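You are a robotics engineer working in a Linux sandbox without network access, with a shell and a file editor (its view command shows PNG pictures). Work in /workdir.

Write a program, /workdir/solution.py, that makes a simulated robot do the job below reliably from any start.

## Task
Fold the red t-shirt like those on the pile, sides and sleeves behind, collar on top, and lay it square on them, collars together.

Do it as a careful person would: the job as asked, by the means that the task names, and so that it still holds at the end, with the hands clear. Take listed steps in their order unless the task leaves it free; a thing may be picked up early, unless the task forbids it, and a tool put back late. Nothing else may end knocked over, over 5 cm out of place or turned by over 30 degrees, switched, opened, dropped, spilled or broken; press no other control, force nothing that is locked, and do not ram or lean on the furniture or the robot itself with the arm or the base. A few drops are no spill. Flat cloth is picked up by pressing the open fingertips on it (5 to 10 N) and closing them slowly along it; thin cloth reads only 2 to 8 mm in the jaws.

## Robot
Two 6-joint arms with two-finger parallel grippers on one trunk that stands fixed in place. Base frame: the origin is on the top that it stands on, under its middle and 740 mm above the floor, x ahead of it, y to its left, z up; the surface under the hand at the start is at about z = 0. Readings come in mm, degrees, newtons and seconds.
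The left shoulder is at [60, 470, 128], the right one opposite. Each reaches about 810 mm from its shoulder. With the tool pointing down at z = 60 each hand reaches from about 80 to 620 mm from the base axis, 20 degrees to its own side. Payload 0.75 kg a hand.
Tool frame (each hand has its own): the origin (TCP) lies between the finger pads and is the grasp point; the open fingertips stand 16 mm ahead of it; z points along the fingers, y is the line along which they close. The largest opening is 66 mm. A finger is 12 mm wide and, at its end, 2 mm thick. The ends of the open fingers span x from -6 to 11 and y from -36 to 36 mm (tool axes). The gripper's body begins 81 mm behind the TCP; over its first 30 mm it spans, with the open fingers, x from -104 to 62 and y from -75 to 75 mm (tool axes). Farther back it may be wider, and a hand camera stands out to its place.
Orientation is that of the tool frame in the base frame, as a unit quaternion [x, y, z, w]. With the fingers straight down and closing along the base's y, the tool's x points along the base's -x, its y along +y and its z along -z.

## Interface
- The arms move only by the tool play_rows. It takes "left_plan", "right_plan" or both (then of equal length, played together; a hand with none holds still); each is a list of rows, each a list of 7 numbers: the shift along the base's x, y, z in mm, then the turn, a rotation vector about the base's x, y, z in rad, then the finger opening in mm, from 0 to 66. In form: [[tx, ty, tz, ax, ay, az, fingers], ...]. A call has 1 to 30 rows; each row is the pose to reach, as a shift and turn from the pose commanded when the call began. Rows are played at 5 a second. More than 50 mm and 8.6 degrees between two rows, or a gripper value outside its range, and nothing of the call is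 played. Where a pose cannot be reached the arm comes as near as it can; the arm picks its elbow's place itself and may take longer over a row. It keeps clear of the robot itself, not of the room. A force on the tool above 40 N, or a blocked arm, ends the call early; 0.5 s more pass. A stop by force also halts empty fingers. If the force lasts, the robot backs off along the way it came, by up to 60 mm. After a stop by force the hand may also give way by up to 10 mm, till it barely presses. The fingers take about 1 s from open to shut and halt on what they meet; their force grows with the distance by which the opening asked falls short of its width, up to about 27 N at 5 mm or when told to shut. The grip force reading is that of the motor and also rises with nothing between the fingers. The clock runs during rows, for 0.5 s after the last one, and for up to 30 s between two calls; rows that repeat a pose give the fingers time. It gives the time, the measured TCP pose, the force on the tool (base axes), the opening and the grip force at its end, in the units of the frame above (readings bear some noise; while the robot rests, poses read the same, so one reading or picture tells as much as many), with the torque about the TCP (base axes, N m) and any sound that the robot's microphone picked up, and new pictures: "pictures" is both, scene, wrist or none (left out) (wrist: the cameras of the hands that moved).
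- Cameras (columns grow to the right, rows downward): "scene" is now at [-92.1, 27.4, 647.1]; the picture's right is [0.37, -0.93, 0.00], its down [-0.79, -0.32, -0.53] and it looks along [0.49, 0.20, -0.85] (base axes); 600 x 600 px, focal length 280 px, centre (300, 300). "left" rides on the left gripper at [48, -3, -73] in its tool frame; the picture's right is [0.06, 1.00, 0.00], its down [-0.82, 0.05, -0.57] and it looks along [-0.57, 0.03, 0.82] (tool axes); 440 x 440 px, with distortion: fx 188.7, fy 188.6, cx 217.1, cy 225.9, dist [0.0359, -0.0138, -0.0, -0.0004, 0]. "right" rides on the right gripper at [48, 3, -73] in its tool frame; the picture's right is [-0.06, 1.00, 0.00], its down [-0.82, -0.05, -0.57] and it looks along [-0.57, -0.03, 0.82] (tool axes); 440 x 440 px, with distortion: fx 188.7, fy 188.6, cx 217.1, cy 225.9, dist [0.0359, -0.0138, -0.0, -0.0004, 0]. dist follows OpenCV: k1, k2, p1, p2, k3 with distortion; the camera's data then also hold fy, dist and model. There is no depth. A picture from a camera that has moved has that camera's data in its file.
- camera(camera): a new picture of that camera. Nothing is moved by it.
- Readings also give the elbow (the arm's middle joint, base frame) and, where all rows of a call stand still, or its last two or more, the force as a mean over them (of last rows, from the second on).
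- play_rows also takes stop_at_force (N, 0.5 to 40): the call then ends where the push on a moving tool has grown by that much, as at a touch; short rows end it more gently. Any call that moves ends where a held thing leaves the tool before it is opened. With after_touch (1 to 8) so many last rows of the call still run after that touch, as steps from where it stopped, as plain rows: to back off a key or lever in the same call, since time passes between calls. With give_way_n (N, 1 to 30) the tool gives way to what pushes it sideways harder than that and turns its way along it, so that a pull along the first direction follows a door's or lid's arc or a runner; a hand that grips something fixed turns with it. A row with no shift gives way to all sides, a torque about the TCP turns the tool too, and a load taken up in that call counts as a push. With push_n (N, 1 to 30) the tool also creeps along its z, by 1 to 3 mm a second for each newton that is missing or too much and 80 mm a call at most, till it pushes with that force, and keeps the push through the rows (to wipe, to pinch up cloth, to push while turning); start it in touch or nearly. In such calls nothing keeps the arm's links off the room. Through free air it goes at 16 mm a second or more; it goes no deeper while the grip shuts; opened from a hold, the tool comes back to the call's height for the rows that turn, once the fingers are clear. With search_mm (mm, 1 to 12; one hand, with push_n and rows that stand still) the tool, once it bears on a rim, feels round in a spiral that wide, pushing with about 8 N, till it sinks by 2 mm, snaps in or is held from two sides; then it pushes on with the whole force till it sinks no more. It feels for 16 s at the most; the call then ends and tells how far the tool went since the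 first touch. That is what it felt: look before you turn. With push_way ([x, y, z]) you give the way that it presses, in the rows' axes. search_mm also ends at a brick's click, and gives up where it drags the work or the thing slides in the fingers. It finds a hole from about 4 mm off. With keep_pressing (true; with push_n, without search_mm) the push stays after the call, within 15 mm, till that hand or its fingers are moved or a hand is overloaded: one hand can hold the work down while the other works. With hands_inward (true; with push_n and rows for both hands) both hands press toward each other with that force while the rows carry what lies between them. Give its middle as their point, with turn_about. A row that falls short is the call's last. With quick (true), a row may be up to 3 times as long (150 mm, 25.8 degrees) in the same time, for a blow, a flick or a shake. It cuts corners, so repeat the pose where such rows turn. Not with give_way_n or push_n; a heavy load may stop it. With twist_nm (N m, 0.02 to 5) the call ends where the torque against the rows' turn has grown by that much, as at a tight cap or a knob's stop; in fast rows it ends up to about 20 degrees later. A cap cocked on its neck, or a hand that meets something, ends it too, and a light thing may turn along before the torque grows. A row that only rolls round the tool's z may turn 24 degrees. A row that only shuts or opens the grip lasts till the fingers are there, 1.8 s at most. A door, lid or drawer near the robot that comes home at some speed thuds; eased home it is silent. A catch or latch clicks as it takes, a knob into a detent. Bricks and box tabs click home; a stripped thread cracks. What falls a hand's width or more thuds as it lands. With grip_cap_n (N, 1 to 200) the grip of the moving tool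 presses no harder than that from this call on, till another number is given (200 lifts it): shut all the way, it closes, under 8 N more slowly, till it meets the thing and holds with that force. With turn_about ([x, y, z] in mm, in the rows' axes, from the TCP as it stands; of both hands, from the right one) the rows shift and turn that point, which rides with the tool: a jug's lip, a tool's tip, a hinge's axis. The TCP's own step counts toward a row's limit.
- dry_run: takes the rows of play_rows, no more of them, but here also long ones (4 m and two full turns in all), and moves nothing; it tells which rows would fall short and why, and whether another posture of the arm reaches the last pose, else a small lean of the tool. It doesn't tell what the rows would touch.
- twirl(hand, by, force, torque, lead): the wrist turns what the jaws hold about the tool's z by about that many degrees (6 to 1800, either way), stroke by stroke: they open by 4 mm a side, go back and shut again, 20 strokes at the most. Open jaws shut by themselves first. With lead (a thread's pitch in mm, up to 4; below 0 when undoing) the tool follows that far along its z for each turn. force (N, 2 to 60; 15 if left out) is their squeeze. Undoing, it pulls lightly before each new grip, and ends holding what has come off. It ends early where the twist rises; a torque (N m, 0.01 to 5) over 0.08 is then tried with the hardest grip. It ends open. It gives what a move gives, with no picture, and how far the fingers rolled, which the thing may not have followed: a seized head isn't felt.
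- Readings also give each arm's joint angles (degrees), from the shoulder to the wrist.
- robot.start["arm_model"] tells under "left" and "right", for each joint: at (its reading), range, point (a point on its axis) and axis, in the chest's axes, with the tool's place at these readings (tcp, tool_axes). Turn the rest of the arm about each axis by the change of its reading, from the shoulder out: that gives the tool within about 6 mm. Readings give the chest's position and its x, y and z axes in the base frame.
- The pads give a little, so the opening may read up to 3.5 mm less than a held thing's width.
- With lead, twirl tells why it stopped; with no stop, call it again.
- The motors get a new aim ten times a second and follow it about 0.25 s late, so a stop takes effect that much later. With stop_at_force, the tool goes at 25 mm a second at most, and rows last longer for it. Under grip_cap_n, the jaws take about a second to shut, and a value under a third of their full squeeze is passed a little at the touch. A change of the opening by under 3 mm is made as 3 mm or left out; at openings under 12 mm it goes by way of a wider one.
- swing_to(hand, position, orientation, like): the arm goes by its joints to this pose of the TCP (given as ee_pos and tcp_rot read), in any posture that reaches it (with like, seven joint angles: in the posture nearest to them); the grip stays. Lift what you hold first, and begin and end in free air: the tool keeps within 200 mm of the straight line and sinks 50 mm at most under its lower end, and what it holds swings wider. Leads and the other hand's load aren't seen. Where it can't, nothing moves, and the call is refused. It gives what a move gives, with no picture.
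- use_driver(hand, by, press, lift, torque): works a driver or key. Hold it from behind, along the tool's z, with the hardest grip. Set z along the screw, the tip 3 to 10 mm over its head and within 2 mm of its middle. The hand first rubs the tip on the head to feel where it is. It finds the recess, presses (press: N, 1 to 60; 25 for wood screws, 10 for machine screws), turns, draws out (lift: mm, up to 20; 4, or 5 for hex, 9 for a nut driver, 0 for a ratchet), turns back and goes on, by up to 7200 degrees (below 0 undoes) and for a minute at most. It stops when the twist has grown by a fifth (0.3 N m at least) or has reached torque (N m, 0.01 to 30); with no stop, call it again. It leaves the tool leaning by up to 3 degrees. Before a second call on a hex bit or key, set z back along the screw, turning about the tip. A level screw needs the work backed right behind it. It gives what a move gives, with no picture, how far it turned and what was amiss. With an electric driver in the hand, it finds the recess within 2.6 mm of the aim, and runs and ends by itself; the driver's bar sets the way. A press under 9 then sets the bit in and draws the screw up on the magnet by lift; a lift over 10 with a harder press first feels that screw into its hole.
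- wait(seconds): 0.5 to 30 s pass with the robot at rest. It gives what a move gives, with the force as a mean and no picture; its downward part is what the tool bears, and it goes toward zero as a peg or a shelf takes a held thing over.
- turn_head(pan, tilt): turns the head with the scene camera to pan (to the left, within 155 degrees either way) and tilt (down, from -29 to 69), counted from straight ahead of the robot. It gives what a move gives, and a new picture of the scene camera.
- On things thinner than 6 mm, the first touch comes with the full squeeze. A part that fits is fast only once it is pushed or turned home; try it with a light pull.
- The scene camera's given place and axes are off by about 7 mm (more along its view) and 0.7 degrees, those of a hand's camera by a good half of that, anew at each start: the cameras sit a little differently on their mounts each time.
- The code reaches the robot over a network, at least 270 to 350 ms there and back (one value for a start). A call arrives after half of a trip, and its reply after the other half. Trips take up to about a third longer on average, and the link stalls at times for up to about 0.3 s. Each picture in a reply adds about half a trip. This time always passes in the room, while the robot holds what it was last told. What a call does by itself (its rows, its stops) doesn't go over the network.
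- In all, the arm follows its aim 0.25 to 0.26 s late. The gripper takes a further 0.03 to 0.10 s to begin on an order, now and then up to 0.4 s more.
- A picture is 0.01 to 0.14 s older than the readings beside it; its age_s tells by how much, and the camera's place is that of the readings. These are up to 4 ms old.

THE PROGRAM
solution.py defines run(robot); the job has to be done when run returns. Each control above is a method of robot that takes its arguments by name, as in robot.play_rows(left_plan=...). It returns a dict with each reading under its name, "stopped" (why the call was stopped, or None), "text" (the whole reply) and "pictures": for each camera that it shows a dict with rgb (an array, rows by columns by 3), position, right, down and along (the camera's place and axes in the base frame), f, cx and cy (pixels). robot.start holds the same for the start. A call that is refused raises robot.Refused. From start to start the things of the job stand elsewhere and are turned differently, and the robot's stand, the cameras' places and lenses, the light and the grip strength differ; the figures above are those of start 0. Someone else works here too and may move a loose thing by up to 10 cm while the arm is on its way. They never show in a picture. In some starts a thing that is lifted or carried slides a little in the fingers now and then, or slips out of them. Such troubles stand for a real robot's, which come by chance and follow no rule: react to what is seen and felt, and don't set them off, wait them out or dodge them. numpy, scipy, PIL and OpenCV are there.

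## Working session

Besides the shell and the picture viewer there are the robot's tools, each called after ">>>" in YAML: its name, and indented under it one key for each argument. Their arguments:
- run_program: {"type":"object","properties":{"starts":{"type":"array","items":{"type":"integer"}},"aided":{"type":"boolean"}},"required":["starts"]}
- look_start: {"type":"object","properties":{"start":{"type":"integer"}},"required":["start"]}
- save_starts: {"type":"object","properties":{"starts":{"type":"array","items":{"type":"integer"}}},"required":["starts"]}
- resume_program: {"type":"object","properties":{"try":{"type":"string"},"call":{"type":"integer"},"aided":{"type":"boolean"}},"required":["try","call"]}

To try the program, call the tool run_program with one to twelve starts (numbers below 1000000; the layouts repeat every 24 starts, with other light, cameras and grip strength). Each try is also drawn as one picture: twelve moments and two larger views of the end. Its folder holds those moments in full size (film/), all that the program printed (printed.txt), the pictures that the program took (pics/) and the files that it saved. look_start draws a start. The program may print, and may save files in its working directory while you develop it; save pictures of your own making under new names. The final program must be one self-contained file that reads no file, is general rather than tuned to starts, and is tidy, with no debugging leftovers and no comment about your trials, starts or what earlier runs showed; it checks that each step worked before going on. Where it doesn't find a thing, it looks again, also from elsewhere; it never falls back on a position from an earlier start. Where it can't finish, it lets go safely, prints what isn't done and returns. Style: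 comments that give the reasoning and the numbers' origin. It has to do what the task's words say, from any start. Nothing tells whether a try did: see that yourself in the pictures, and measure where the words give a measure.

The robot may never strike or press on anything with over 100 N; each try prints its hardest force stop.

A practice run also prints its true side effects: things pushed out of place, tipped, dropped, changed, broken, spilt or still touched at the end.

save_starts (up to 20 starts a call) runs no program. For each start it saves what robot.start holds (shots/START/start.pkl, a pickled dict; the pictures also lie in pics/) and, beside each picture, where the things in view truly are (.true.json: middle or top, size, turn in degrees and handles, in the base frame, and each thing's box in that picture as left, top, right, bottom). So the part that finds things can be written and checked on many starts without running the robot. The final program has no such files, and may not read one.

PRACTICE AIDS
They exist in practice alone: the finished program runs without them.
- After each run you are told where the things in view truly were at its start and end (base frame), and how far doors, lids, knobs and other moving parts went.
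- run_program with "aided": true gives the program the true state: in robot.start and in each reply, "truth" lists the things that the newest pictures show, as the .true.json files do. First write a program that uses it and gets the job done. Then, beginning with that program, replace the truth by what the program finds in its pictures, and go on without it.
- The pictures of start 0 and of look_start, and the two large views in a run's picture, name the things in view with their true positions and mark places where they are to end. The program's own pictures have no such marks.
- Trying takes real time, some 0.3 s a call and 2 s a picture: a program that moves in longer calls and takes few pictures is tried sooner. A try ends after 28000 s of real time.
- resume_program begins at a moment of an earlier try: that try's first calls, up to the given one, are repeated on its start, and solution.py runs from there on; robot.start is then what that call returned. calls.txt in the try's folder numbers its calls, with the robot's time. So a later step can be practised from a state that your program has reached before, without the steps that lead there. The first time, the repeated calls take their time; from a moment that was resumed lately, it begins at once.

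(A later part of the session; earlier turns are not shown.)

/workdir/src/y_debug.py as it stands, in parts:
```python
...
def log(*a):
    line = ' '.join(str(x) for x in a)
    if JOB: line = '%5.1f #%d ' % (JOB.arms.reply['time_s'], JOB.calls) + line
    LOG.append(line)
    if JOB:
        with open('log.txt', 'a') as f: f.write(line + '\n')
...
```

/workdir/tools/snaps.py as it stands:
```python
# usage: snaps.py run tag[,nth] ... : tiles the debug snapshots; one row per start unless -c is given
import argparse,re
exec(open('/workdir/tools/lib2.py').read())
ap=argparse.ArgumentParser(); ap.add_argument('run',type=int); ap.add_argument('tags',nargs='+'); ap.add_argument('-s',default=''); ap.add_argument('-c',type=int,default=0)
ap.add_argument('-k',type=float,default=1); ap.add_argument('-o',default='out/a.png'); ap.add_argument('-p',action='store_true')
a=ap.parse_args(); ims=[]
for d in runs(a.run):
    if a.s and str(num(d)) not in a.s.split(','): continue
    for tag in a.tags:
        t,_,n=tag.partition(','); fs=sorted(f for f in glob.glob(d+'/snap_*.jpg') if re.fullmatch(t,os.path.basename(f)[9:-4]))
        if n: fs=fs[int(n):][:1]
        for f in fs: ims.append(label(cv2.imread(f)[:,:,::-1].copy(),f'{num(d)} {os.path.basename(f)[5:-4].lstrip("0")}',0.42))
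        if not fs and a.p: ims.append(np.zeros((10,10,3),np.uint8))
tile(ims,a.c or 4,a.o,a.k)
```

```bash
cd /workdir && for f in runs/02[34]_*/log.txt; do grep -A1 -E "see the (half fold|second side|shirt on the pile)" $f | grep seen | awk '{printf "%s ", $NF}'; echo; done | head -24; grep -n -i -E "\bpat|smooth|stroke" -r dev/src_*/g_fold.py dev/*.py | head
```

```text
34.0 30.0 30.0 40.0 79.0 
49.0 47.0 47.0 50.0 83.0 
29.0 27.0 27.0 46.0 76.0 
40.0 39.0 39.0 37.0 82.0 
31.0 31.0 31.0 39.0 81.0 

38.0 34.0 34.0 57.0 77.0 
44.0 41.0 41.0 45.0 81.0 
32.0 31.0 31.0 44.0 78.0 
40.0 37.0 37.0 41.0 78.0 
34.0 
40.0 34.0 34.0 48.0 76.0 
39.0 34.0 34.0 48.0 85.0 

43.0 44.0 44.0 51.0 87.0 
40.0 36.0 36.0 43.0 78.0 
50.0 45.0 45.0 47.0 
40.0 37.0 37.0 40.0 82.0 
33.0 31.0 31.0 42.0 
42.0 42.0 42.0 49.0 80.0 

38.0 37.0 37.0 53.0 
54.0 42.0 42.0 45.0 82.0 
dev/solution_final1.py:609:    patch, field = cut(signed(scene), spot, half) * weight, cut(signed(close), spot + guess, half + slack)
dev/solution_final1.py:610:    overlap = cv2.matchTemplate(np.abs(field), np.abs(patch), cv2.TM_CCORR)
dev/solution_final1.py:611:    agree = cv2.matchTemplate(field, patch, cv2.TM_CCORR) / np.maximum(overlap, 0.15 * weight.sum())
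dev/solution_final1.py:1409:PATIENCE = 1300   # s; no attempt begins later, and a whole one takes some 190 s
dev/solution_final1.py:1428:            if clock() > PATIENCE:
```

>>> run_program:
  starts: [131,123,128,127,129,124,157,158,160,163,164,166]
  aided: true

```text
start 131: the program ran to its end; ended at 178 s after 59 calls; force stops 0; side effects: none; picture: runs/026_start131/film.png
truly, at the start (base frame, mm): red t-shirt middle [174.0, 90.0, 32.0], its own corners (two of the hem, then the upper outer ends) [[128.0, 86.0, 2.0], [176.0, 76.0, 1.0], [234.0, 20.0, 1.0], [148.0, 195.0, 4.0]], the middle of its top edge [220.0, 124.0, 2.0], 21% lying open; softener bottle middle [600.0, -510.0, 125.0], turned -98.0 degrees; laundry soap middle [610.0, -400.0, 18.0], turned -78.0 degrees; plastic bowl middle [540.0, 650.0, 48.0], turned -90.0 degrees; folded blue t-shirt middle [78.0, -225.0, 31.0], turned -87.0 degrees; folded green t-shirt middle [79.0, -232.0, 10.0], turned -90.0 degrees
truly, at the end (base frame, mm): red t-shirt middle [65.0, -211.0, 57.0], its own corners (two of the hem, then the upper outer ends) [[126.0, -180.0, 46.0], [147.0, -245.0, 51.0], [129.0, -175.0, 57.0], [72.0, -222.0, 46.0]], the middle of its top edge [183.0, -184.0, 43.0], 27% lying open; folded blue t-shirt middle [78.0, -225.0, 31.0], turned -87.0 degrees; folded green t-shirt middle [79.0, -232.0, 10.0], turned -90.0 degrees; plastic bowl middle [540.0, 650.0, 48.0], turned -90.0 degrees; softener bottle middle [600.0, -510.0, 125.0], turned -98.0 degrees; laundry soap middle [610.0, -400.0, 18.0], turned -78.0 degrees
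On the pile: edges off by 12 mm, size by 7 mm, collar by 26 mm and 6 degrees; sides straight within 4 mm.
the collar does not lie open in the middle 178;

start 123: the program ran to its end; ended at 204 s after 62 calls; force stops 0; side effects: none; picture: runs/026_start123/film.png
truly, at the start (base frame, mm): red t-shirt middle [169.0, 197.0, 32.0], its own corners (two of the hem, then the upper outer ends) [[124.0, 209.0, 2.0], [165.0, 183.0, 1.0], [200.0, 110.0, 1.0], [182.0, 305.0, 4.0]], the middle of its top edge [224.0, 212.0, 2.0], 21% lying open; softener bottle middle [600.0, -510.0, 125.0], turned -98.0 degrees; laundry soap middle [610.0, -400.0, 18.0], turned -78.0 degrees; plastic bowl middle [540.0, 650.0, 48.0], turned -90.0 degrees; folded blue t-shirt middle [182.0, -163.0, 31.0], turned -92.0 degrees; folded green t-shirt middle [180.0, -174.0, 10.0], turned -95.0 degrees
truly, at the end (base frame, mm): red t-shirt middle [180.0, -164.0, 56.0], its own corners (two of the hem, then the upper outer ends) [[269.0, -102.0, 56.0], [268.0, -199.0, 47.0], [233.0, -102.0, 60.0], [215.0, -211.0, 57.0]], the middle of its top edge [292.0, -175.0, 43.0], 26% lying open; folded blue t-shirt middle [182.0, -163.0, 31.0], turned -92.0 degrees; folded green t-shirt middle [180.0, -174.0, 10.0], turned -95.0 degrees; plastic bowl middle [540.0, 650.0, 48.0], turned -90.0 degrees; softener bottle middle [600.0, -510.0, 125.0], turned -98.0 degrees; laundry soap middle [610.0, -400.0, 18.0], turned -78.0 degrees
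On the pile: edges off by 10 mm, size by 12 mm, collar by 8 mm and 1 degrees; sides straight within 8 mm.
done 203.6 0;

start 128: the program ran to its end; ended at 215 s after 67 calls; force stops 0; side effects: none; picture: runs/026_start128/film.png
truly, at the start (base frame, mm): red t-shirt middle [74.0, 167.0, 32.0], its own corners (two of the hem, then the upper outer ends) [[28.0, 173.0, 2.0], [72.0, 153.0, 1.0], [117.0, 86.0, 1.0], [71.0, 276.0, 4.0]], the middle of its top edge [126.0, 190.0, 2.0], 21% lying open; softener bottle middle [550.0, -460.0, 125.0], turned -98.0 degrees; laundry soap middle [560.0, -350.0, 18.0], turned -78.0 degrees; plastic bowl middle [490.0, 700.0, 48.0], turned -90.0 degrees; folded blue t-shirt middle [134.0, -191.0, 31.0], turned -71.0 degrees; folded green t-shirt middle [137.0, -197.0, 10.0], turned -73.0 degrees
truly, at the end (base frame, mm): red t-shirt middle [120.0, -188.0, 55.0], its own corners (two of the hem, then the upper outer ends) [[160.0, -109.0, 44.0], [225.0, -194.0, 46.0], [185.0, -124.0, 51.0], [156.0, -160.0, 51.0]], the middle of its top edge [235.0, -149.0, 43.0], 29% lying open; folded blue t-shirt middle [134.0, -191.0, 31.0], turned -71.0 degrees; folded green t-shirt middle [137.0, -197.0, 10.0], turned -73.0 degrees; plastic bowl middle [490.0, 700.0, 48.0], turned -90.0 degrees; softener bottle middle [550.0, -460.0, 125.0], turned -98.0 degrees; laundry soap middle [560.0, -350.0, 18.0], turned -78.0 degrees
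On the pile: edges off by 21 mm, size by 24 mm, collar by 8 mm and 3 degrees; sides straight within 13 mm.
the shirt does not lie square on the pile, and the shirt is not the size of the others, and something sticks out of the folded shirt 215;

start 127: the program ran to its end; ended at 200 s after 62 calls; force stops 0; side effects: none; picture: runs/026_start127/film.png
truly, at the start (base frame, mm): red t-shirt middle [105.0, 160.0, 32.0], its own corners (two of the hem, then the upper outer ends) [[58.0, 159.0, 2.0], [105.0, 145.0, 1.0], [158.0, 85.0, 1.0], [87.0, 267.0, 4.0]], the middle of its top edge [153.0, 189.0, 2.0], 21% lying open; softener bottle middle [550.0, -560.0, 125.0], turned -98.0 degrees; laundry soap middle [560.0, -450.0, 18.0], turned -78.0 degrees; plastic bowl middle [490.0, 600.0, 48.0], turned -90.0 degrees
truly, at the end (base frame, mm): red t-shirt middle [21.0, -233.0, 57.0], its own corners (two of the hem, then the upper outer ends) [[85.0, -187.0, 44.0], [117.0, -231.0, 49.0], [84.0, -175.0, 59.0], [63.0, -252.0, 50.0]], the middle of its top edge [134.0, -250.0, 43.0], 26% lying open; plastic bowl middle [490.0, 600.0, 48.0], turned -90.0 degrees; folded blue t-shirt middle [28.0, -253.0, 31.0], turned -88.0 degrees; folded green t-shirt middle [27.0, -260.0, 10.0], turned -90.0 degrees; softener bottle middle [550.0, -560.0, 125.0], turned -98.0 degrees; laundry soap middle [560.0, -450.0, 18.0], turned -78.0 degrees
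On the pile: edges off by 12 mm, size by 2 mm, collar by 8 mm and 1 degrees; sides straight within 7 mm.
done 200.1 0;

start 129: the program ran to its end; ended at 205 s after 62 calls; force stops 0; side effects: none; picture: runs/026_start129/film.png
truly, at the start (base frame, mm): red t-shirt middle [22.0, 209.0, 32.0], its own corners (two of the hem, then the upper outer ends) [[-20.0, 227.0, 2.0], [17.0, 196.0, 1.0], [41.0, 119.0, 1.0], [50.0, 314.0, 4.0]], the middle of its top edge [79.0, 216.0, 2.0], 21% lying open; softener bottle middle [500.0, -510.0, 125.0], turned -98.0 degrees; laundry soap middle [510.0, -400.0, 18.0], turned -78.0 degrees; plastic bowl middle [440.0, 650.0, 48.0], turned -90.0 degrees
truly, at the end (base frame, mm): red t-shirt middle [88.0, -187.0, 57.0], its own corners (two of the hem, then the upper outer ends) [[164.0, -134.0, 43.0], [161.0, -256.0, 51.0], [152.0, -138.0, 66.0], [123.0, -214.0, 46.0]], the middle of its top edge [204.0, -180.0, 39.0], 27% lying open; plastic bowl middle [440.0, 650.0, 48.0], turned -90.0 degrees; softener bottle middle [500.0, -510.0, 125.0], turned -98.0 degrees; folded blue t-shirt middle [86.0, -187.0, 31.0], turned -93.0 degrees; laundry soap middle [510.0, -400.0, 18.0], turned -78.0 degrees; folded green t-shirt middle [84.0, -198.0, 10.0], turned -95.0 degrees
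On the pile: edges off by 14 mm, size by 7 mm, collar by 14 mm and 3 degrees; sides straight within 6 mm.
done 204.8 0;

start 124: the program ran to its end; ended at 191 s after 62 calls; force stops 0; side effects: none; picture: runs/026_start124/film.png
truly, at the start (base frame, mm): red t-shirt middle [93.0, 211.0, 32.0], its own corners (two of the hem, then the upper outer ends) [[48.0, 223.0, 2.0], [89.0, 197.0, 1.0], [125.0, 125.0, 1.0], [105.0, 319.0, 4.0]], the middle of its top edge [148.0, 227.0, 2.0], 21% lying open; softener bottle middle [500.0, -510.0, 125.0], turned -98.0 degrees; laundry soap middle [510.0, -400.0, 18.0], turned -78.0 degrees; plastic bowl middle [440.0, 650.0, 48.0], turned -90.0 degrees; folded blue t-shirt middle [79.0, -213.0, 31.0], turned -97.0 degrees
truly, at the end (base frame, mm): red t-shirt middle [80.0, -210.0, 54.0], its own corners (two of the hem, then the upper outer ends) [[158.0, -160.0, 45.0], [144.0, -254.0, 47.0], [162.0, -172.0, 53.0], [152.0, -204.0, 46.0]], the middle of its top edge [196.0, -233.0, 33.0], 29% lying open; plastic bowl middle [440.0, 650.0, 48.0], turned -90.0 degrees; softener bottle middle [500.0, -510.0, 125.0], turned -98.0 degrees; folded blue t-shirt middle [79.0, -213.0, 31.0], turned -97.0 degrees; folded green t-shirt middle [76.0, -228.0, 10.0], turned -100.0 degrees; laundry soap middle [510.0, -400.0, 18.0], turned -78.0 degrees
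On the pile: edges off by 14 mm, size by 18 mm, collar by 5 mm and 0 degrees; sides straight within 11 mm.
something sticks out of the folded shirt 191;

start 157: the program ran to its end; ended at 189 s after 65 calls; force stops 0; side effects: none; picture: runs/026_start157/film.png
truly, at the start (base frame, mm): red t-shirt middle [56.0, 166.0, 32.0], its own corners (two of the hem, then the upper outer ends) [[15.0, 187.0, 2.0], [50.0, 154.0, 1.0], [70.0, 75.0, 1.0], [90.0, 269.0, 4.0]], the middle of its top edge [113.0, 170.0, 2.0], 21% lying open; softener bottle middle [450.0, -560.0, 125.0], turned -98.0 degrees; laundry soap middle [460.0, -450.0, 18.0], turned -78.0 degrees; plastic bowl middle [390.0, 600.0, 48.0], turned -90.0 degrees
truly, at the end (base frame, mm): red t-shirt middle [60.0, -203.0, 58.0], its own corners (two of the hem, then the upper outer ends) [[142.0, -194.0, 52.0], [122.0, -238.0, 49.0], [119.0, -204.0, 59.0], [134.0, -204.0, 51.0]], the middle of its top edge [168.0, -263.0, 34.0], 26% lying open; plastic bowl middle [390.0, 600.0, 48.0], turned -90.0 degrees; softener bottle middle [450.0, -560.0, 125.0], turned -98.0 degrees; laundry soap middle [460.0, -450.0, 18.0], turned -78.0 degrees; folded blue t-shirt middle [64.0, -201.0, 31.0], turned -109.0 degrees; folded green t-shirt middle [59.0, -206.0, 10.0], turned -112.0 degrees
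On the pile: edges off by 13 mm, size by 9 mm, collar by 11 mm and 3 degrees; sides straight within 11 mm.
something sticks out of the folded shirt 189;

start 158: the program ran to its end; ended at 196 s after 62 calls; force stops 0; side effects: none; picture: runs/026_start158/film.png
truly, at the start (base frame, mm): red t-shirt middle [110.0, 143.0, 32.0], its own corners (two of the hem, then the upper outer ends) [[65.0, 133.0, 2.0], [113.0, 129.0, 1.0], [178.0, 81.0, 1.0], [71.0, 244.0, 4.0]], the middle of its top edge [152.0, 182.0, 2.0], 21% lying open; softener bottle middle [550.0, -460.0, 125.0], turned -98.0 degrees; laundry soap middle [560.0, -350.0, 18.0], turned -78.0 degrees; folded blue t-shirt middle [185.0, -183.0, 31.0], turned -67.0 degrees; folded green t-shirt middle [187.0, -191.0, 10.0], turned -70.0 degrees; plastic bowl middle [490.0, 700.0, 48.0], turned -90.0 degrees
truly, at the end (base frame, mm): red t-shirt middle [174.0, -178.0, 57.0], its own corners (two of the hem, then the upper outer ends) [[225.0, -99.0, 51.0], [250.0, -186.0, 52.0], [224.0, -119.0, 69.0], [215.0, -124.0, 62.0]], the middle of its top edge [280.0, -141.0, 43.0], 26% lying open; folded blue t-shirt middle [185.0, -183.0, 31.0], turned -67.0 degrees; folded green t-shirt middle [187.0, -191.0, 10.0], turned -70.0 degrees; plastic bowl middle [490.0, 700.0, 48.0], turned -90.0 degrees; softener bottle middle [550.0, -460.0, 125.0], turned -98.0 degrees; laundry soap middle [560.0, -350.0, 18.0], turned -78.0 degrees
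On the pile: edges off by 4 mm, size by 6 mm, collar by 8 mm and 4 degrees; sides straight within 8 mm.
done 196.3 0;

start 160: the program ran to its end; ended at 188 s after 59 calls; force stops 0; side effects: none; picture: runs/026_start160/film.png
truly, at the start (base frame, mm): red t-shirt middle [15.0, 179.0, 32.0], its own corners (two of the hem, then the upper outer ends) [[-31.0, 172.0, 2.0], [17.0, 165.0, 1.0], [79.0, 113.0, 1.0], [-18.0, 283.0, 4.0]], the middle of its top edge [59.0, 216.0, 2.0], 21% lying open; softener bottle middle [500.0, -510.0, 125.0], turned -98.0 degrees; laundry soap middle [510.0, -400.0, 18.0], turned -78.0 degrees; plastic bowl middle [440.0, 650.0, 48.0], turned -90.0 degrees; folded blue t-shirt middle [107.0, -203.0, 31.0], turned -118.0 degrees; folded green t-shirt middle [100.0, -205.0, 10.0], turned -121.0 degrees
truly, at the end (base frame, mm): red t-shirt middle [104.0, -199.0, 58.0], its own corners (two of the hem, then the upper outer ends) [[194.0, -191.0, 45.0], [162.0, -250.0, 61.0], [190.0, -189.0, 65.0], [148.0, -211.0, 67.0]], the middle of its top edge [190.0, -259.0, 43.0], 26% lying open; plastic bowl middle [440.0, 650.0, 48.0], turned -90.0 degrees; softener bottle middle [500.0, -510.0, 125.0], turned -98.0 degrees; folded blue t-shirt middle [107.0, -203.0, 31.0], turned -118.0 degrees; folded green t-shirt middle [100.0, -205.0, 10.0], turned -121.0 degrees; laundry soap middle [510.0, -400.0, 18.0], turned -78.0 degrees
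On the pile: edges off by 10 mm, size by 9 mm, collar by 5 mm and 1 degrees; sides straight within 8 mm.
done 187.7 0;

start 163: the program ran to its end; ended at 207 s after 68 calls; force stops 0; side effects: none; picture: runs/026_start163/film.png
truly, at the start (base frame, mm): red t-shirt middle [81.0, 205.0, 32.0], its own corners (two of the hem, then the upper outer ends) [[37.0, 192.0, 2.0], [85.0, 191.0, 1.0], [153.0, 146.0, 1.0], [37.0, 304.0, 4.0]], the middle of its top edge [121.0, 246.0, 2.0], 21% lying open; softener bottle middle [550.0, -460.0, 125.0], turned -98.0 degrees; laundry soap middle [560.0, -350.0, 18.0], turned -78.0 degrees; plastic bowl middle [490.0, 700.0, 48.0], turned -90.0 degrees
truly, at the end (base frame, mm): red t-shirt middle [62.0, -186.0, 55.0], its own corners (two of the hem, then the upper outer ends) [[161.0, -164.0, 46.0], [130.0, -216.0, 45.0], [147.0, -182.0, 56.0], [116.0, -181.0, 50.0]], the middle of its top edge [179.0, -212.0, 39.0], 27% lying open; plastic bowl middle [490.0, 700.0, 48.0], turned -90.0 degrees; folded blue t-shirt middle [63.0, -192.0, 31.0], turned -108.0 degrees; softener bottle middle [550.0, -460.0, 125.0], turned -98.0 degrees; folded green t-shirt middle [58.0, -198.0, 10.0], turned -110.0 degrees; laundry soap middle [560.0, -350.0, 18.0], turned -78.0 degrees
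On the pile: edges off by 11 mm, size by 10 mm, collar by 13 mm and 3 degrees; sides straight within 7 mm.
done 206.9 0;

start 164: the program ran to its end; ended at 221 s after 65 calls; force stops 0; side effects: none; picture: runs/026_start164/film.png
truly, at the start (base frame, mm): red t-shirt middle [12.0, 156.0, 32.0], its own corners (two of the hem, then the upper outer ends) [[-34.0, 153.0, 2.0], [13.0, 142.0, 1.0], [71.0, 85.0, 1.0], [-12.0, 262.0, 4.0]], the middle of its top edge [59.0, 189.0, 2.0], 21% lying open; softener bottle middle [450.0, -560.0, 125.0], turned -98.0 degrees; laundry soap middle [460.0, -450.0, 18.0], turned -78.0 degrees; plastic bowl middle [390.0, 600.0, 48.0], turned -90.0 degrees
truly, at the end (base frame, mm): red t-shirt middle [-4.0, -226.0, 57.0], its own corners (two of the hem, then the upper outer ends) [[90.0, -217.0, 47.0], [66.0, -274.0, 45.0], [82.0, -205.0, 61.0], [56.0, -216.0, 57.0]], the middle of its top edge [98.0, -272.0, 43.0], 26% lying open; plastic bowl middle [390.0, 600.0, 48.0], turned -90.0 degrees; softener bottle middle [450.0, -560.0, 125.0], turned -98.0 degrees; laundry soap middle [460.0, -450.0, 18.0], turned -78.0 degrees; folded blue t-shirt middle [0.0, -233.0, 31.0], turned -109.0 degrees; folded green t-shirt middle [-5.0, -239.0, 10.0], turned -112.0 degrees
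On the pile: edges off by 8 mm, size by 10 mm, collar by 11 mm and 2 degrees; sides straight within 5 mm.
done 220.8 0;

start 166: the program ran to its end; ended at 200 s after 65 calls; force stops 0; side effects: none; picture: runs/026_start166/film.png
truly, at the start (base frame, mm): red t-shirt middle [152.0, 136.0, 32.0], its own corners (two of the hem, then the upper outer ends) [[107.0, 145.0, 2.0], [149.0, 122.0, 1.0], [188.0, 51.0, 1.0], [159.0, 244.0, 4.0]], the middle of its top edge [206.0, 154.0, 2.0], 21% lying open; softener bottle middle [550.0, -460.0, 125.0], turned -98.0 degrees; laundry soap middle [560.0, -350.0, 18.0], turned -78.0 degrees
truly, at the end (base frame, mm): red t-shirt middle [94.0, -173.0, 55.0], its own corners (two of the hem, then the upper outer ends) [[152.0, -111.0, 46.0], [166.0, -225.0, 43.0], [160.0, -122.0, 59.0], [151.0, -176.0, 43.0]], the middle of its top edge [215.0, -185.0, 26.0], 28% lying open; plastic bowl middle [490.0, 700.0, 48.0], turned -90.0 degrees; folded blue t-shirt middle [93.0, -181.0, 31.0], turned -94.0 degrees; softener bottle middle [550.0, -460.0, 125.0], turned -98.0 degrees; folded green t-shirt middle [91.0, -193.0, 10.0], turned -97.0 degrees; laundry soap middle [560.0, -350.0, 18.0], turned -78.0 degrees
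On the pile: edges off by 16 mm, size by 6 mm, collar by 2 mm and 1 degrees; sides straight within 14 mm.
something sticks out of the folded shirt 200;
```

```bash
cd /workdir && mkdir -p dev/src_026 && cp src/*.py dev/src_026/ && for d in runs/026_*; do echo "== $d"; grep -E "creases|miss|right side|final size|SETBACK" $d/log.txt | cut -c1-170 | sed 's/np.float64//g'; python3 - $d <<'E'
import sys,json,numpy as np,math
T={}
for l in open(sys.argv[1]+'/log.txt'):
    if 'TRUTH' in l: t=json.loads(l[l.index('{'):]); T[t['name'].split()[-2]]=t
b=T['blue']; a=math.radians(b['yaw']-90); R=np.array([[math.cos(a),math.sin(a)],[-math.sin(a),math.cos(a)]])
c=(np.array(T['red']['corners'])[:,:2]-b['centre'][:2])@R.T
s=np.linalg.norm(c-np.roll(c,1,0),axis=1); e=c[1]-c[0]
print('   true',(np.c_[c.min(0),c.max(0)]-[[-114.5,114.5],[-94.5,94.5]]).round().astype(int).tolist(),'size',s.round()[:2],'turn',round((math.degrees(math.atan2(e[1],e[0]))+45)%90-45),'top',T['red']['top_z'])
E
done; python3 tools/snaps.py 26 final,sideblue,sidecloth -c 9 2>&1 | tail -2
```

```text
== runs/026_start123
101.0 #27 creases {'left': (107.0), 'right': (61.4)}
182.7 #55 miss [12. 10.] turn 3 1.5 half 218 161 with [0.  0.  2.5]
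194.2 #58 miss [-0. -1.] turn -2 1.0 half 218 161 with [12.  11.8  4.6]
203.6 #62 right side head 5.0 8 line [-0.13 90.88] 3.0 6
203.6 #62 final size [-1. 12.] turn -1 off [[-9.0, -10.0], [-7.0, 5.0]] hollow 8 collar 8 1.1
   true [[10, -23], [9, -5]] size [194. 175.] turn 3 top 78.0
== runs/026_start124
 90.5 #27 creases {'left': (113.4), 'right': (64.2)}
169.5 #55 miss [-4. 19.] turn -7 2.0 half 221 155 with [0.  0.  2.5]
180.8 #58 miss [-2.  1.] turn 0 0.9 half 221 155 with [-3.6 15.  -3. ]
190.8 #62 right side head 3.0 11 line [ -0.12 101.94] 9.0 3
190.8 #62 final size [ 1. 18.] turn 0 off [[-9.0, -8.0], [-14.0, 5.0]] hollow 11 collar 5 1.0
190.8 #62 SETBACK something sticks out of the folded shirt
   true [[-3, -16], [1, 1]] size [189. 206.] turn 5 top 76.0
== runs/026_start127
 98.7 #27 creases {'left': (114.2), 'right': (71.4)}
178.0 #55 miss [-2. 15.] turn -6 0.9 half 212 157 with [0.  0.  2.5]
189.9 #58 miss [-3. -3.] turn 1 1.5 half 212 157 with [-1.9 12.2 -2.2]
200.1 #62 right side head -12.0 7 line [-8.0000e-02  1.0352e+02] -6.0 3
200.1 #62 final size [1. 2.] turn 1 off [[-7.0, -6.0], [-12.0, -10.0]] hollow 7 collar 8 1.7
   true [[8, -18], [-3, -10]] size [174. 203.] turn -2 top 82.0
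== runs/026_start128
116.3 #32 creases {'left': (106.6), 'right': (65.4)}
193.4 #60 miss [-0. 12.] turn -2 1.0 half 217 167 with [0.  0.  2.5]
205.0 #63 miss [-3. -0.] turn 3 0.5 half 217 167 with [-0.3 11.5  1.2]
215.2 #67 right side head 1.0 13 line [-8.00e-02  1.03e+02] 7.0 3
215.2 #67 final size [14. 24.] turn 3 off [[-10.0, 4.0], [-21.0, 3.0]] hollow 13 collar -8 0.5
215.2 #67 SETBACK the shirt does not lie square on the pile, and the shirt is not the size of the others, and something sticks out of the folded shirt
   true [[13, -9], [2, -5]] size [191. 183.] turn 4 top 81.0
== runs/026_start129
103.9 #27 creases {'left': (109.0), 'right': (61.8)}
182.8 #55 miss [-12.  -6.] turn 7 1.5 half 206 160 with [0.  0.  2.5]
194.6 #58 miss [-6.  3.] turn 3 1.1 half 206 160 with [-11.5  -2.2   7.8]
204.8 #62 right side head 4.0 6 line [-0.1  79.87] 12.0 3
204.8 #62 final size [-7.  6.] turn 3 off [[-7.0, -14.0], [2.0, 8.0]] hollow 6 collar -14 1.3
   true [[7, -15], [-3, -9]] size [189. 183.] turn 2 top 80.0
== runs/026_start131
 90.1 #27 creases {'left': (107.8), 'right': (65.8)}
167.5 #55 miss [ 2. -8.] turn 5 1.1 half 218 162 with [0.  0.  2.5]
177.7 #59 right side head -12.0 4 line [-1.0000e-02  1.1172e+02] -9.0 3
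177.7 #59 final size [ 7. -7.] turn 6 off [[-5.0, 2.0], [-5.0, -12.0]] hollow 4 collar -26 1.2
177.7 #59 SETBACK the collar does not lie open in the middle
   true [[1, 4], [3, -13]] size [202. 173.] turn -3 top 80.0
== runs/026_start157
 86.9 #27 creases {'left': (115.4), 'right': (67.4)}
179.1 #61 miss [-5. 10.] turn -3 1.7 half 218 150 with [0.  0.  2.5]
188.8 #65 right side head 4.0 11 line [-0.13 95.77] 2.0 3
188.8 #65 final size [ 1. -9.] turn -3 off [[-12.0, -11.0], [13.0, 4.0]] hollow 11 collar 11 1.4
188.8 #65 SETBACK something sticks out of the folded shirt
   true [[-12, -12], [22, 0]] size [144. 226.] turn -6 top 80.0
== runs/026_start158
 97.7 #27 creases {'left': (111.8), 'right': (67.0)}
175.1 #55 miss [-1. 16.] turn -6 0.7 half 204 151 with [0.  0.  2.5]
185.9 #58 miss [-1.  5.] turn -4 0.6 half 204 151 with [-0.6 13.  -1.8]
196.3 #62 right side head 4.0 8 line [-5.0000e-02  1.1252e+02] 4.0 3
196.3 #62 final size [-3.  6.] turn -4 off [[-2.0, -4.0], [-2.0, 4.0]] hollow 8 collar -8 0.7
   true [[18, -6], [-4, 1]] size [198. 194.] turn -3 top 81.0
== runs/026_start160
 96.5 #27 creases {'left': (112.2), 'right': (70.2)}
178.0 #55 miss [4. 5.] turn 2 2.2 half 210 163 with [0.  0.  2.5]
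187.7 #59 right side head 3.0 8 line [-2.000e-02  8.783e+01] 5.0 1
187.7 #59 final size [-9.  1.] turn 1 off [[-1.0, -10.0], [2.0, 3.0]] hollow 8 collar 5 2.1
   true [[10, -8], [17, 3]] size [175. 205.] turn 2 top 81.0
== runs/026_start163
102.8 #30 creases {'left': (101.0), 'right': (60.2)}
185.6 #61 miss [ 5. 12.] turn 2 0.6 half 223 153 with [0.  0.  2.5]
197.6 #64 miss [-2.  3.] turn 3 0.8 half 223 153 with [ 5.  13.   3.7]
206.9 #68 right side head 1.0 7 line [-8.0000e-02  1.0036e+02] 6.0 4
206.9 #68 final size [ 2. 10.] turn 3 off [[-11.0, -8.0], [-8.0, 2.0]] hollow 7 collar -13 0.8
   true [[7, -23], [2, -3]] size [184. 199.] turn 5 top 78.0
== runs/026_start164
106.2 #27 creases {'left': (108.2), 'right': (66.2)}
186.6 #55 miss [11. 20.] turn 5 1.4 half 218 159 with [0.  0.  2.5]
198.6 #58 miss [ 1. 14.] turn 4 0.7 half 218 159 with [10.5 22.3  6.1]
210.5 #61 miss [ 3. 10.] turn 2 1.1 half 218 159 with [11.5 37.6  8.7]
220.8 #65 right side head 2.0 5 line [-6.000e-02  9.409e+01] 3.0 2
220.8 #65 final size [-1. 10.] turn 2 off [[-7.0, -8.0], [-8.0, 2.0]] hollow 5 collar 11 0.8
   true [[6, -11], [2, -9]] size [179. 188.] turn 7 top 86.0
== runs/026_start166
 92.7 #27 creases {'left': (113.4), 'right': (65.8)}
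177.7 #58 miss [ -4. -12.] turn 2 2.0 half 216 159 with [0.  0.  2.5]
189.5 #61 miss [-2. -3.] turn 0 1.4 half 216 159 with [ -4.  -11.6   3.8]
199.6 #65 right side head -11.0 14 line [-9.0000e-02  1.0026e+02] -6.0 5
199.6 #65 final size [-2.  6.] turn 1 off [[-8.0, -10.0], [-16.0, -10.0]] hollow 14 collar -2 1.4
199.6 #65 SETBACK something sticks out of the folded shirt
   true [[-5, -9], [13, -16]] size [160. 225.] turn 1 top 80.0
                ~~~^^^
ValueError: invalid literal for int() with base 10: 'sideblue,sidecloth'
```

View /workdir/out/a.png

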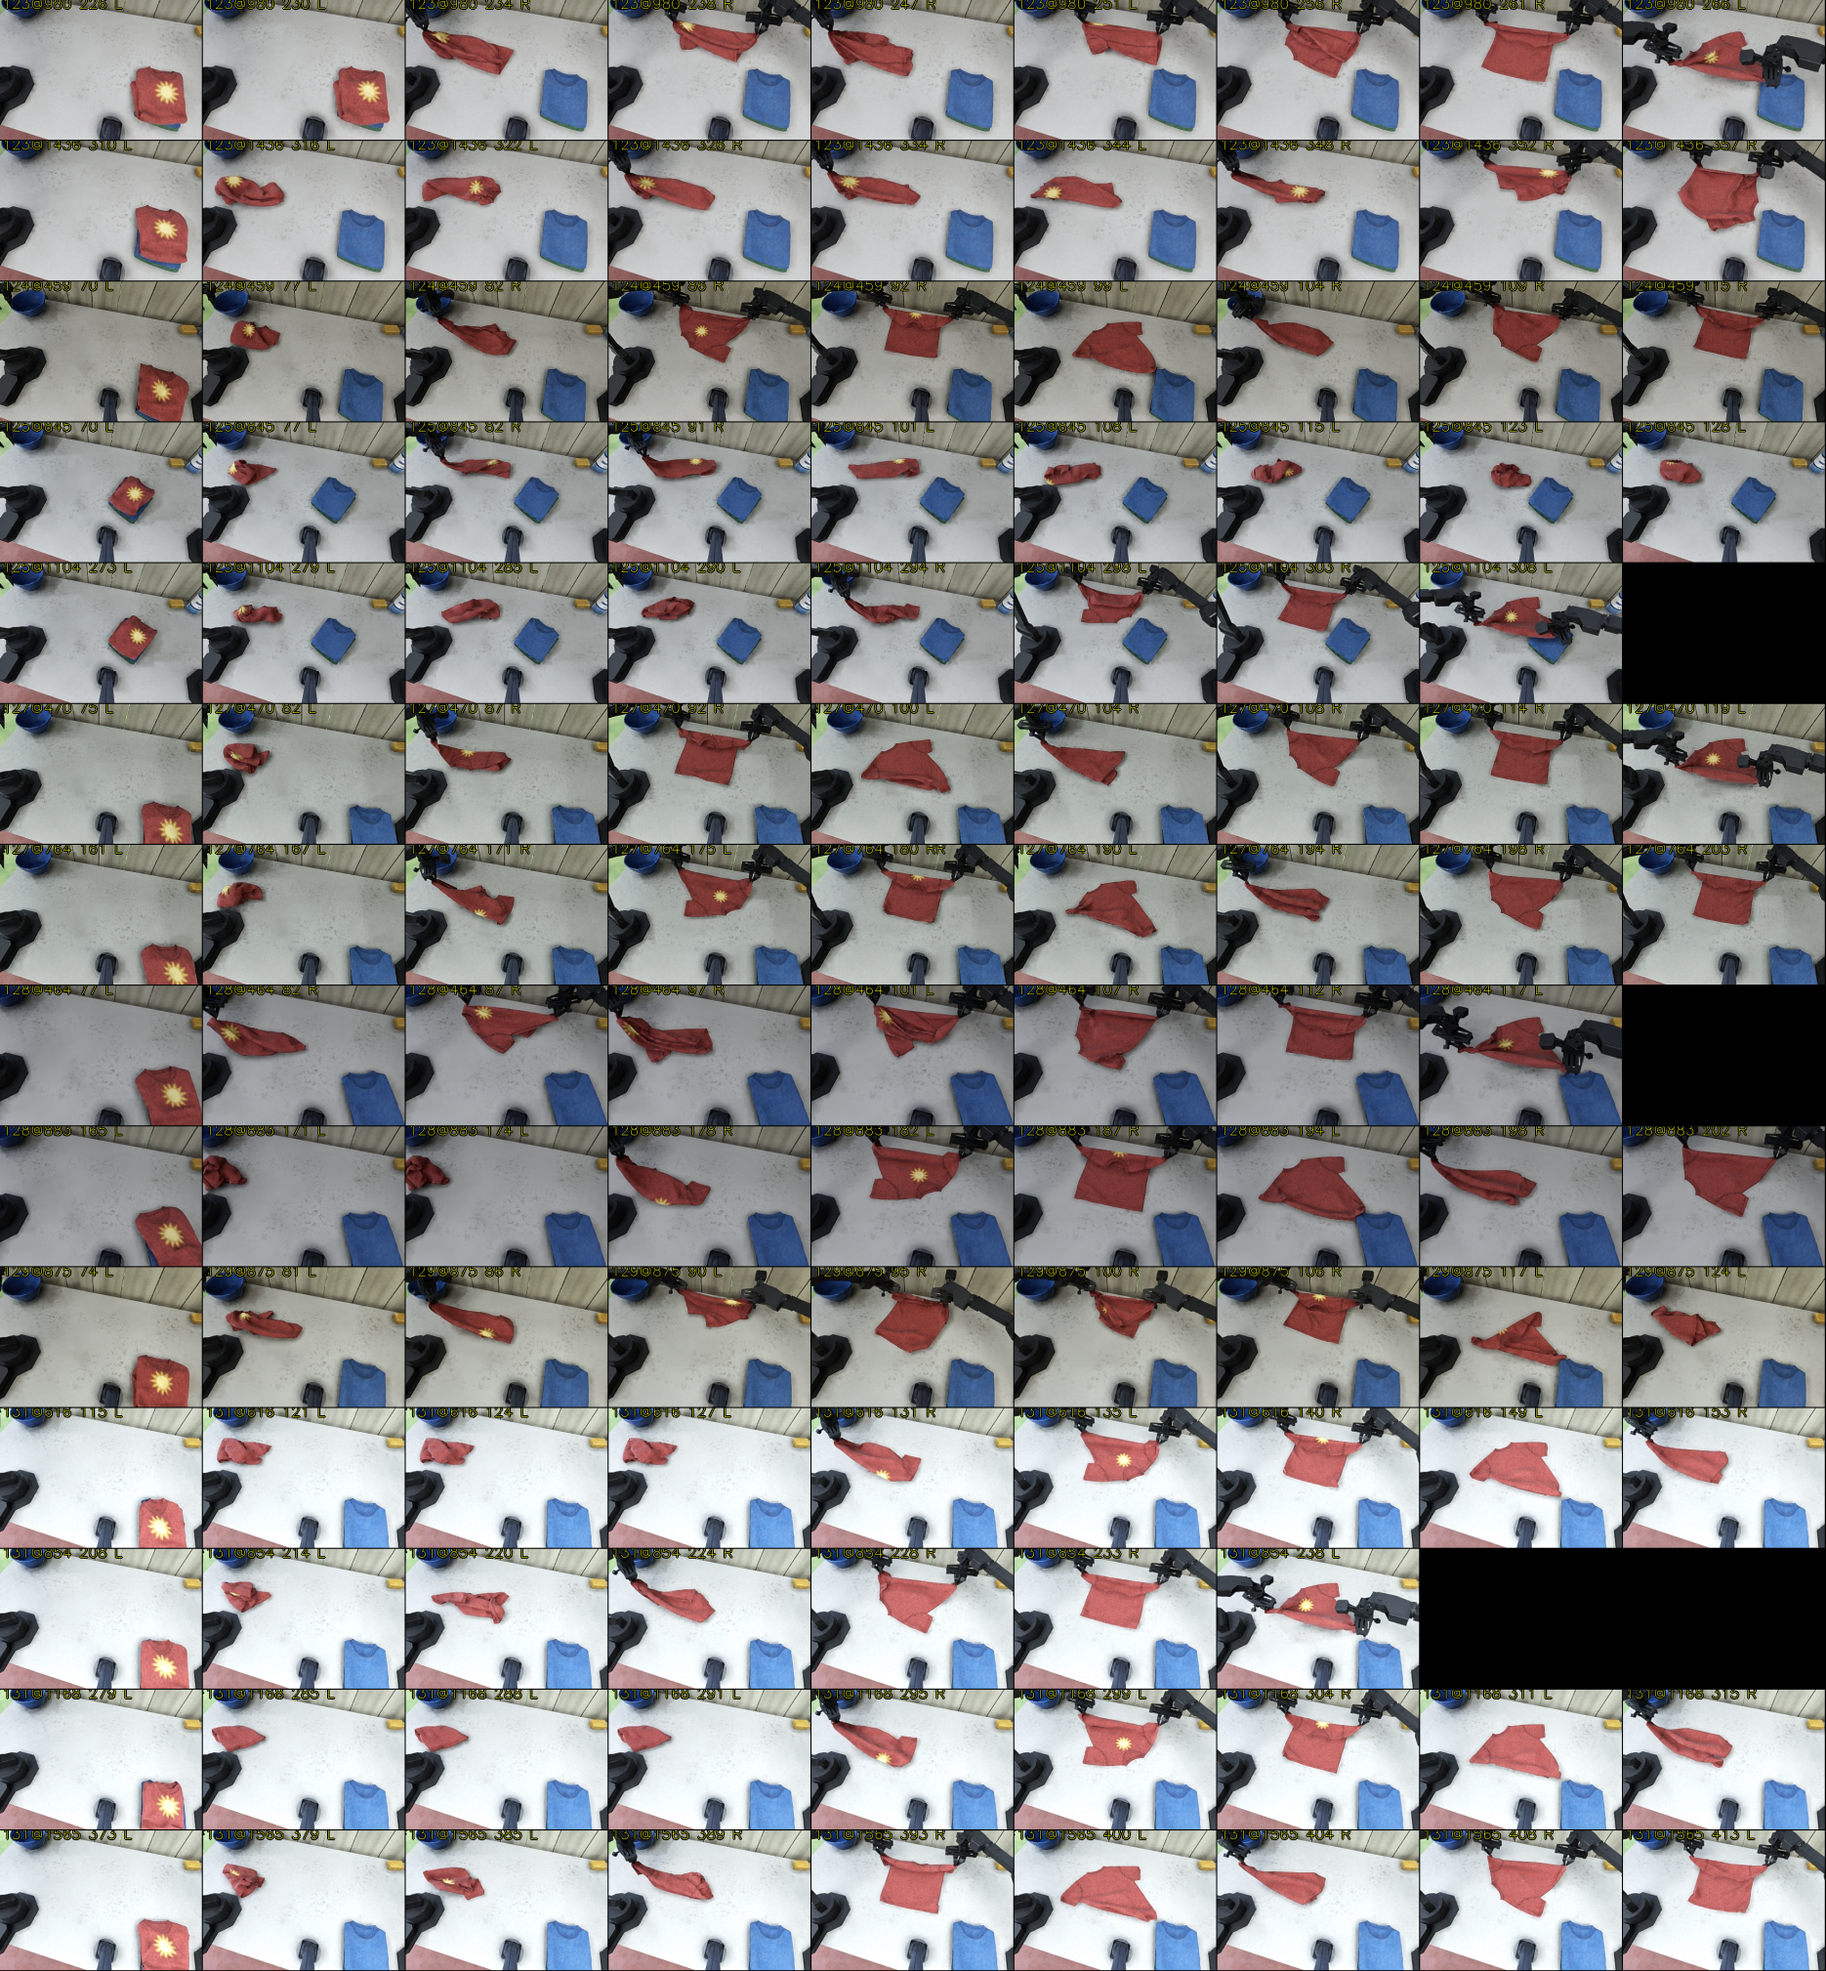

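```bash
cd /workdir && ls && ls src tools dev && wc -l src/*.py && cat src/z_run.py
```

```text
__pycache__
dev
out
pics
runs
shots
solution.py
src
start0
tools
dev:
base0.py
base1.py
ds_11.pkl
ds_12.pkl
ds_14.pkl
ds_15.pkl
exp1.py
exp2.py
exp3.py
solution_final1.py
src_008
src_010
src_011
src_012
src_014
src_015
src_016
src_017
src_022
src_023
src_024
src_026
src_final1
vis1.py

src:
a_head.py
b_motion.py
c_vision.py
d_shapes.py
e_skills.py
f_spread.py
g_fold.py
y_debug.py
z_exp.py
z_probe.py
z_res.py
z_run.py

tools:
build.sh
clean_ds.py
dataset.py
ds_hem.py
ds_policy.py
ds_span.py
endpics.py
ends.py
final.py
finals.py
finalset.py
handbox.py
laid.py
lib.py
lib2.py
measure.py
mock.py
mockall.py
mont.py
montage_starts.py
neck.py
opens.py
pincherr.py
pinchstats.py
sag.py
scissor.py
seq.py
seqs.py
snaps.py
stages.py
story.sh
tops.py
trace.py
   45 src/a_head.py
  259 src/b_motion.py
  179 src/c_vision.py
  139 src/d_shapes.py
  256 src/e_skills.py
  256 src/f_spread.py
  364 src/g_fold.py
   77 src/y_debug.py
   25 src/z_exp.py
   28 src/z_probe.py
   21 src/z_res.py
   30 src/z_run.py
 1679 total


# ---------------------------------------------------------------- the job

MAX_ATTEMPTS = 20
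PATIENCE = 1300   # s; no attempt begins later, and a whole one takes some 190 s


def run(robot):
    job = Folder(robot)
    clock = lambda: job.arms.reply['time_s']
    try:
        job.survey()
    except (Setback, robot.Refused) as why:
        print(f'Not done: the shirt is left as it lay ({why}).')
        return
    for _ in range(MAX_ATTEMPTS):
        try:
            pile_edge = job.fold()
            # The head camera measures to about 7 mm. While there is time to fold anew, that counts against the shirt.
            job.check_on_pile(pile_edge, spare=np.interp(clock(), [500, 1100], [7, 0]))
        except (Setback, robot.Refused) as why:
            print(f'After {clock():.0f} s: {why}.')
            job.put_down()
            if clock() > PATIENCE:
                break
        else:
            print(f'Done after {clock():.0f} s: the shirt lies folded on the pile.')
            return
    print('Not done: the shirt does not lie neatly folded on the pile.')
```

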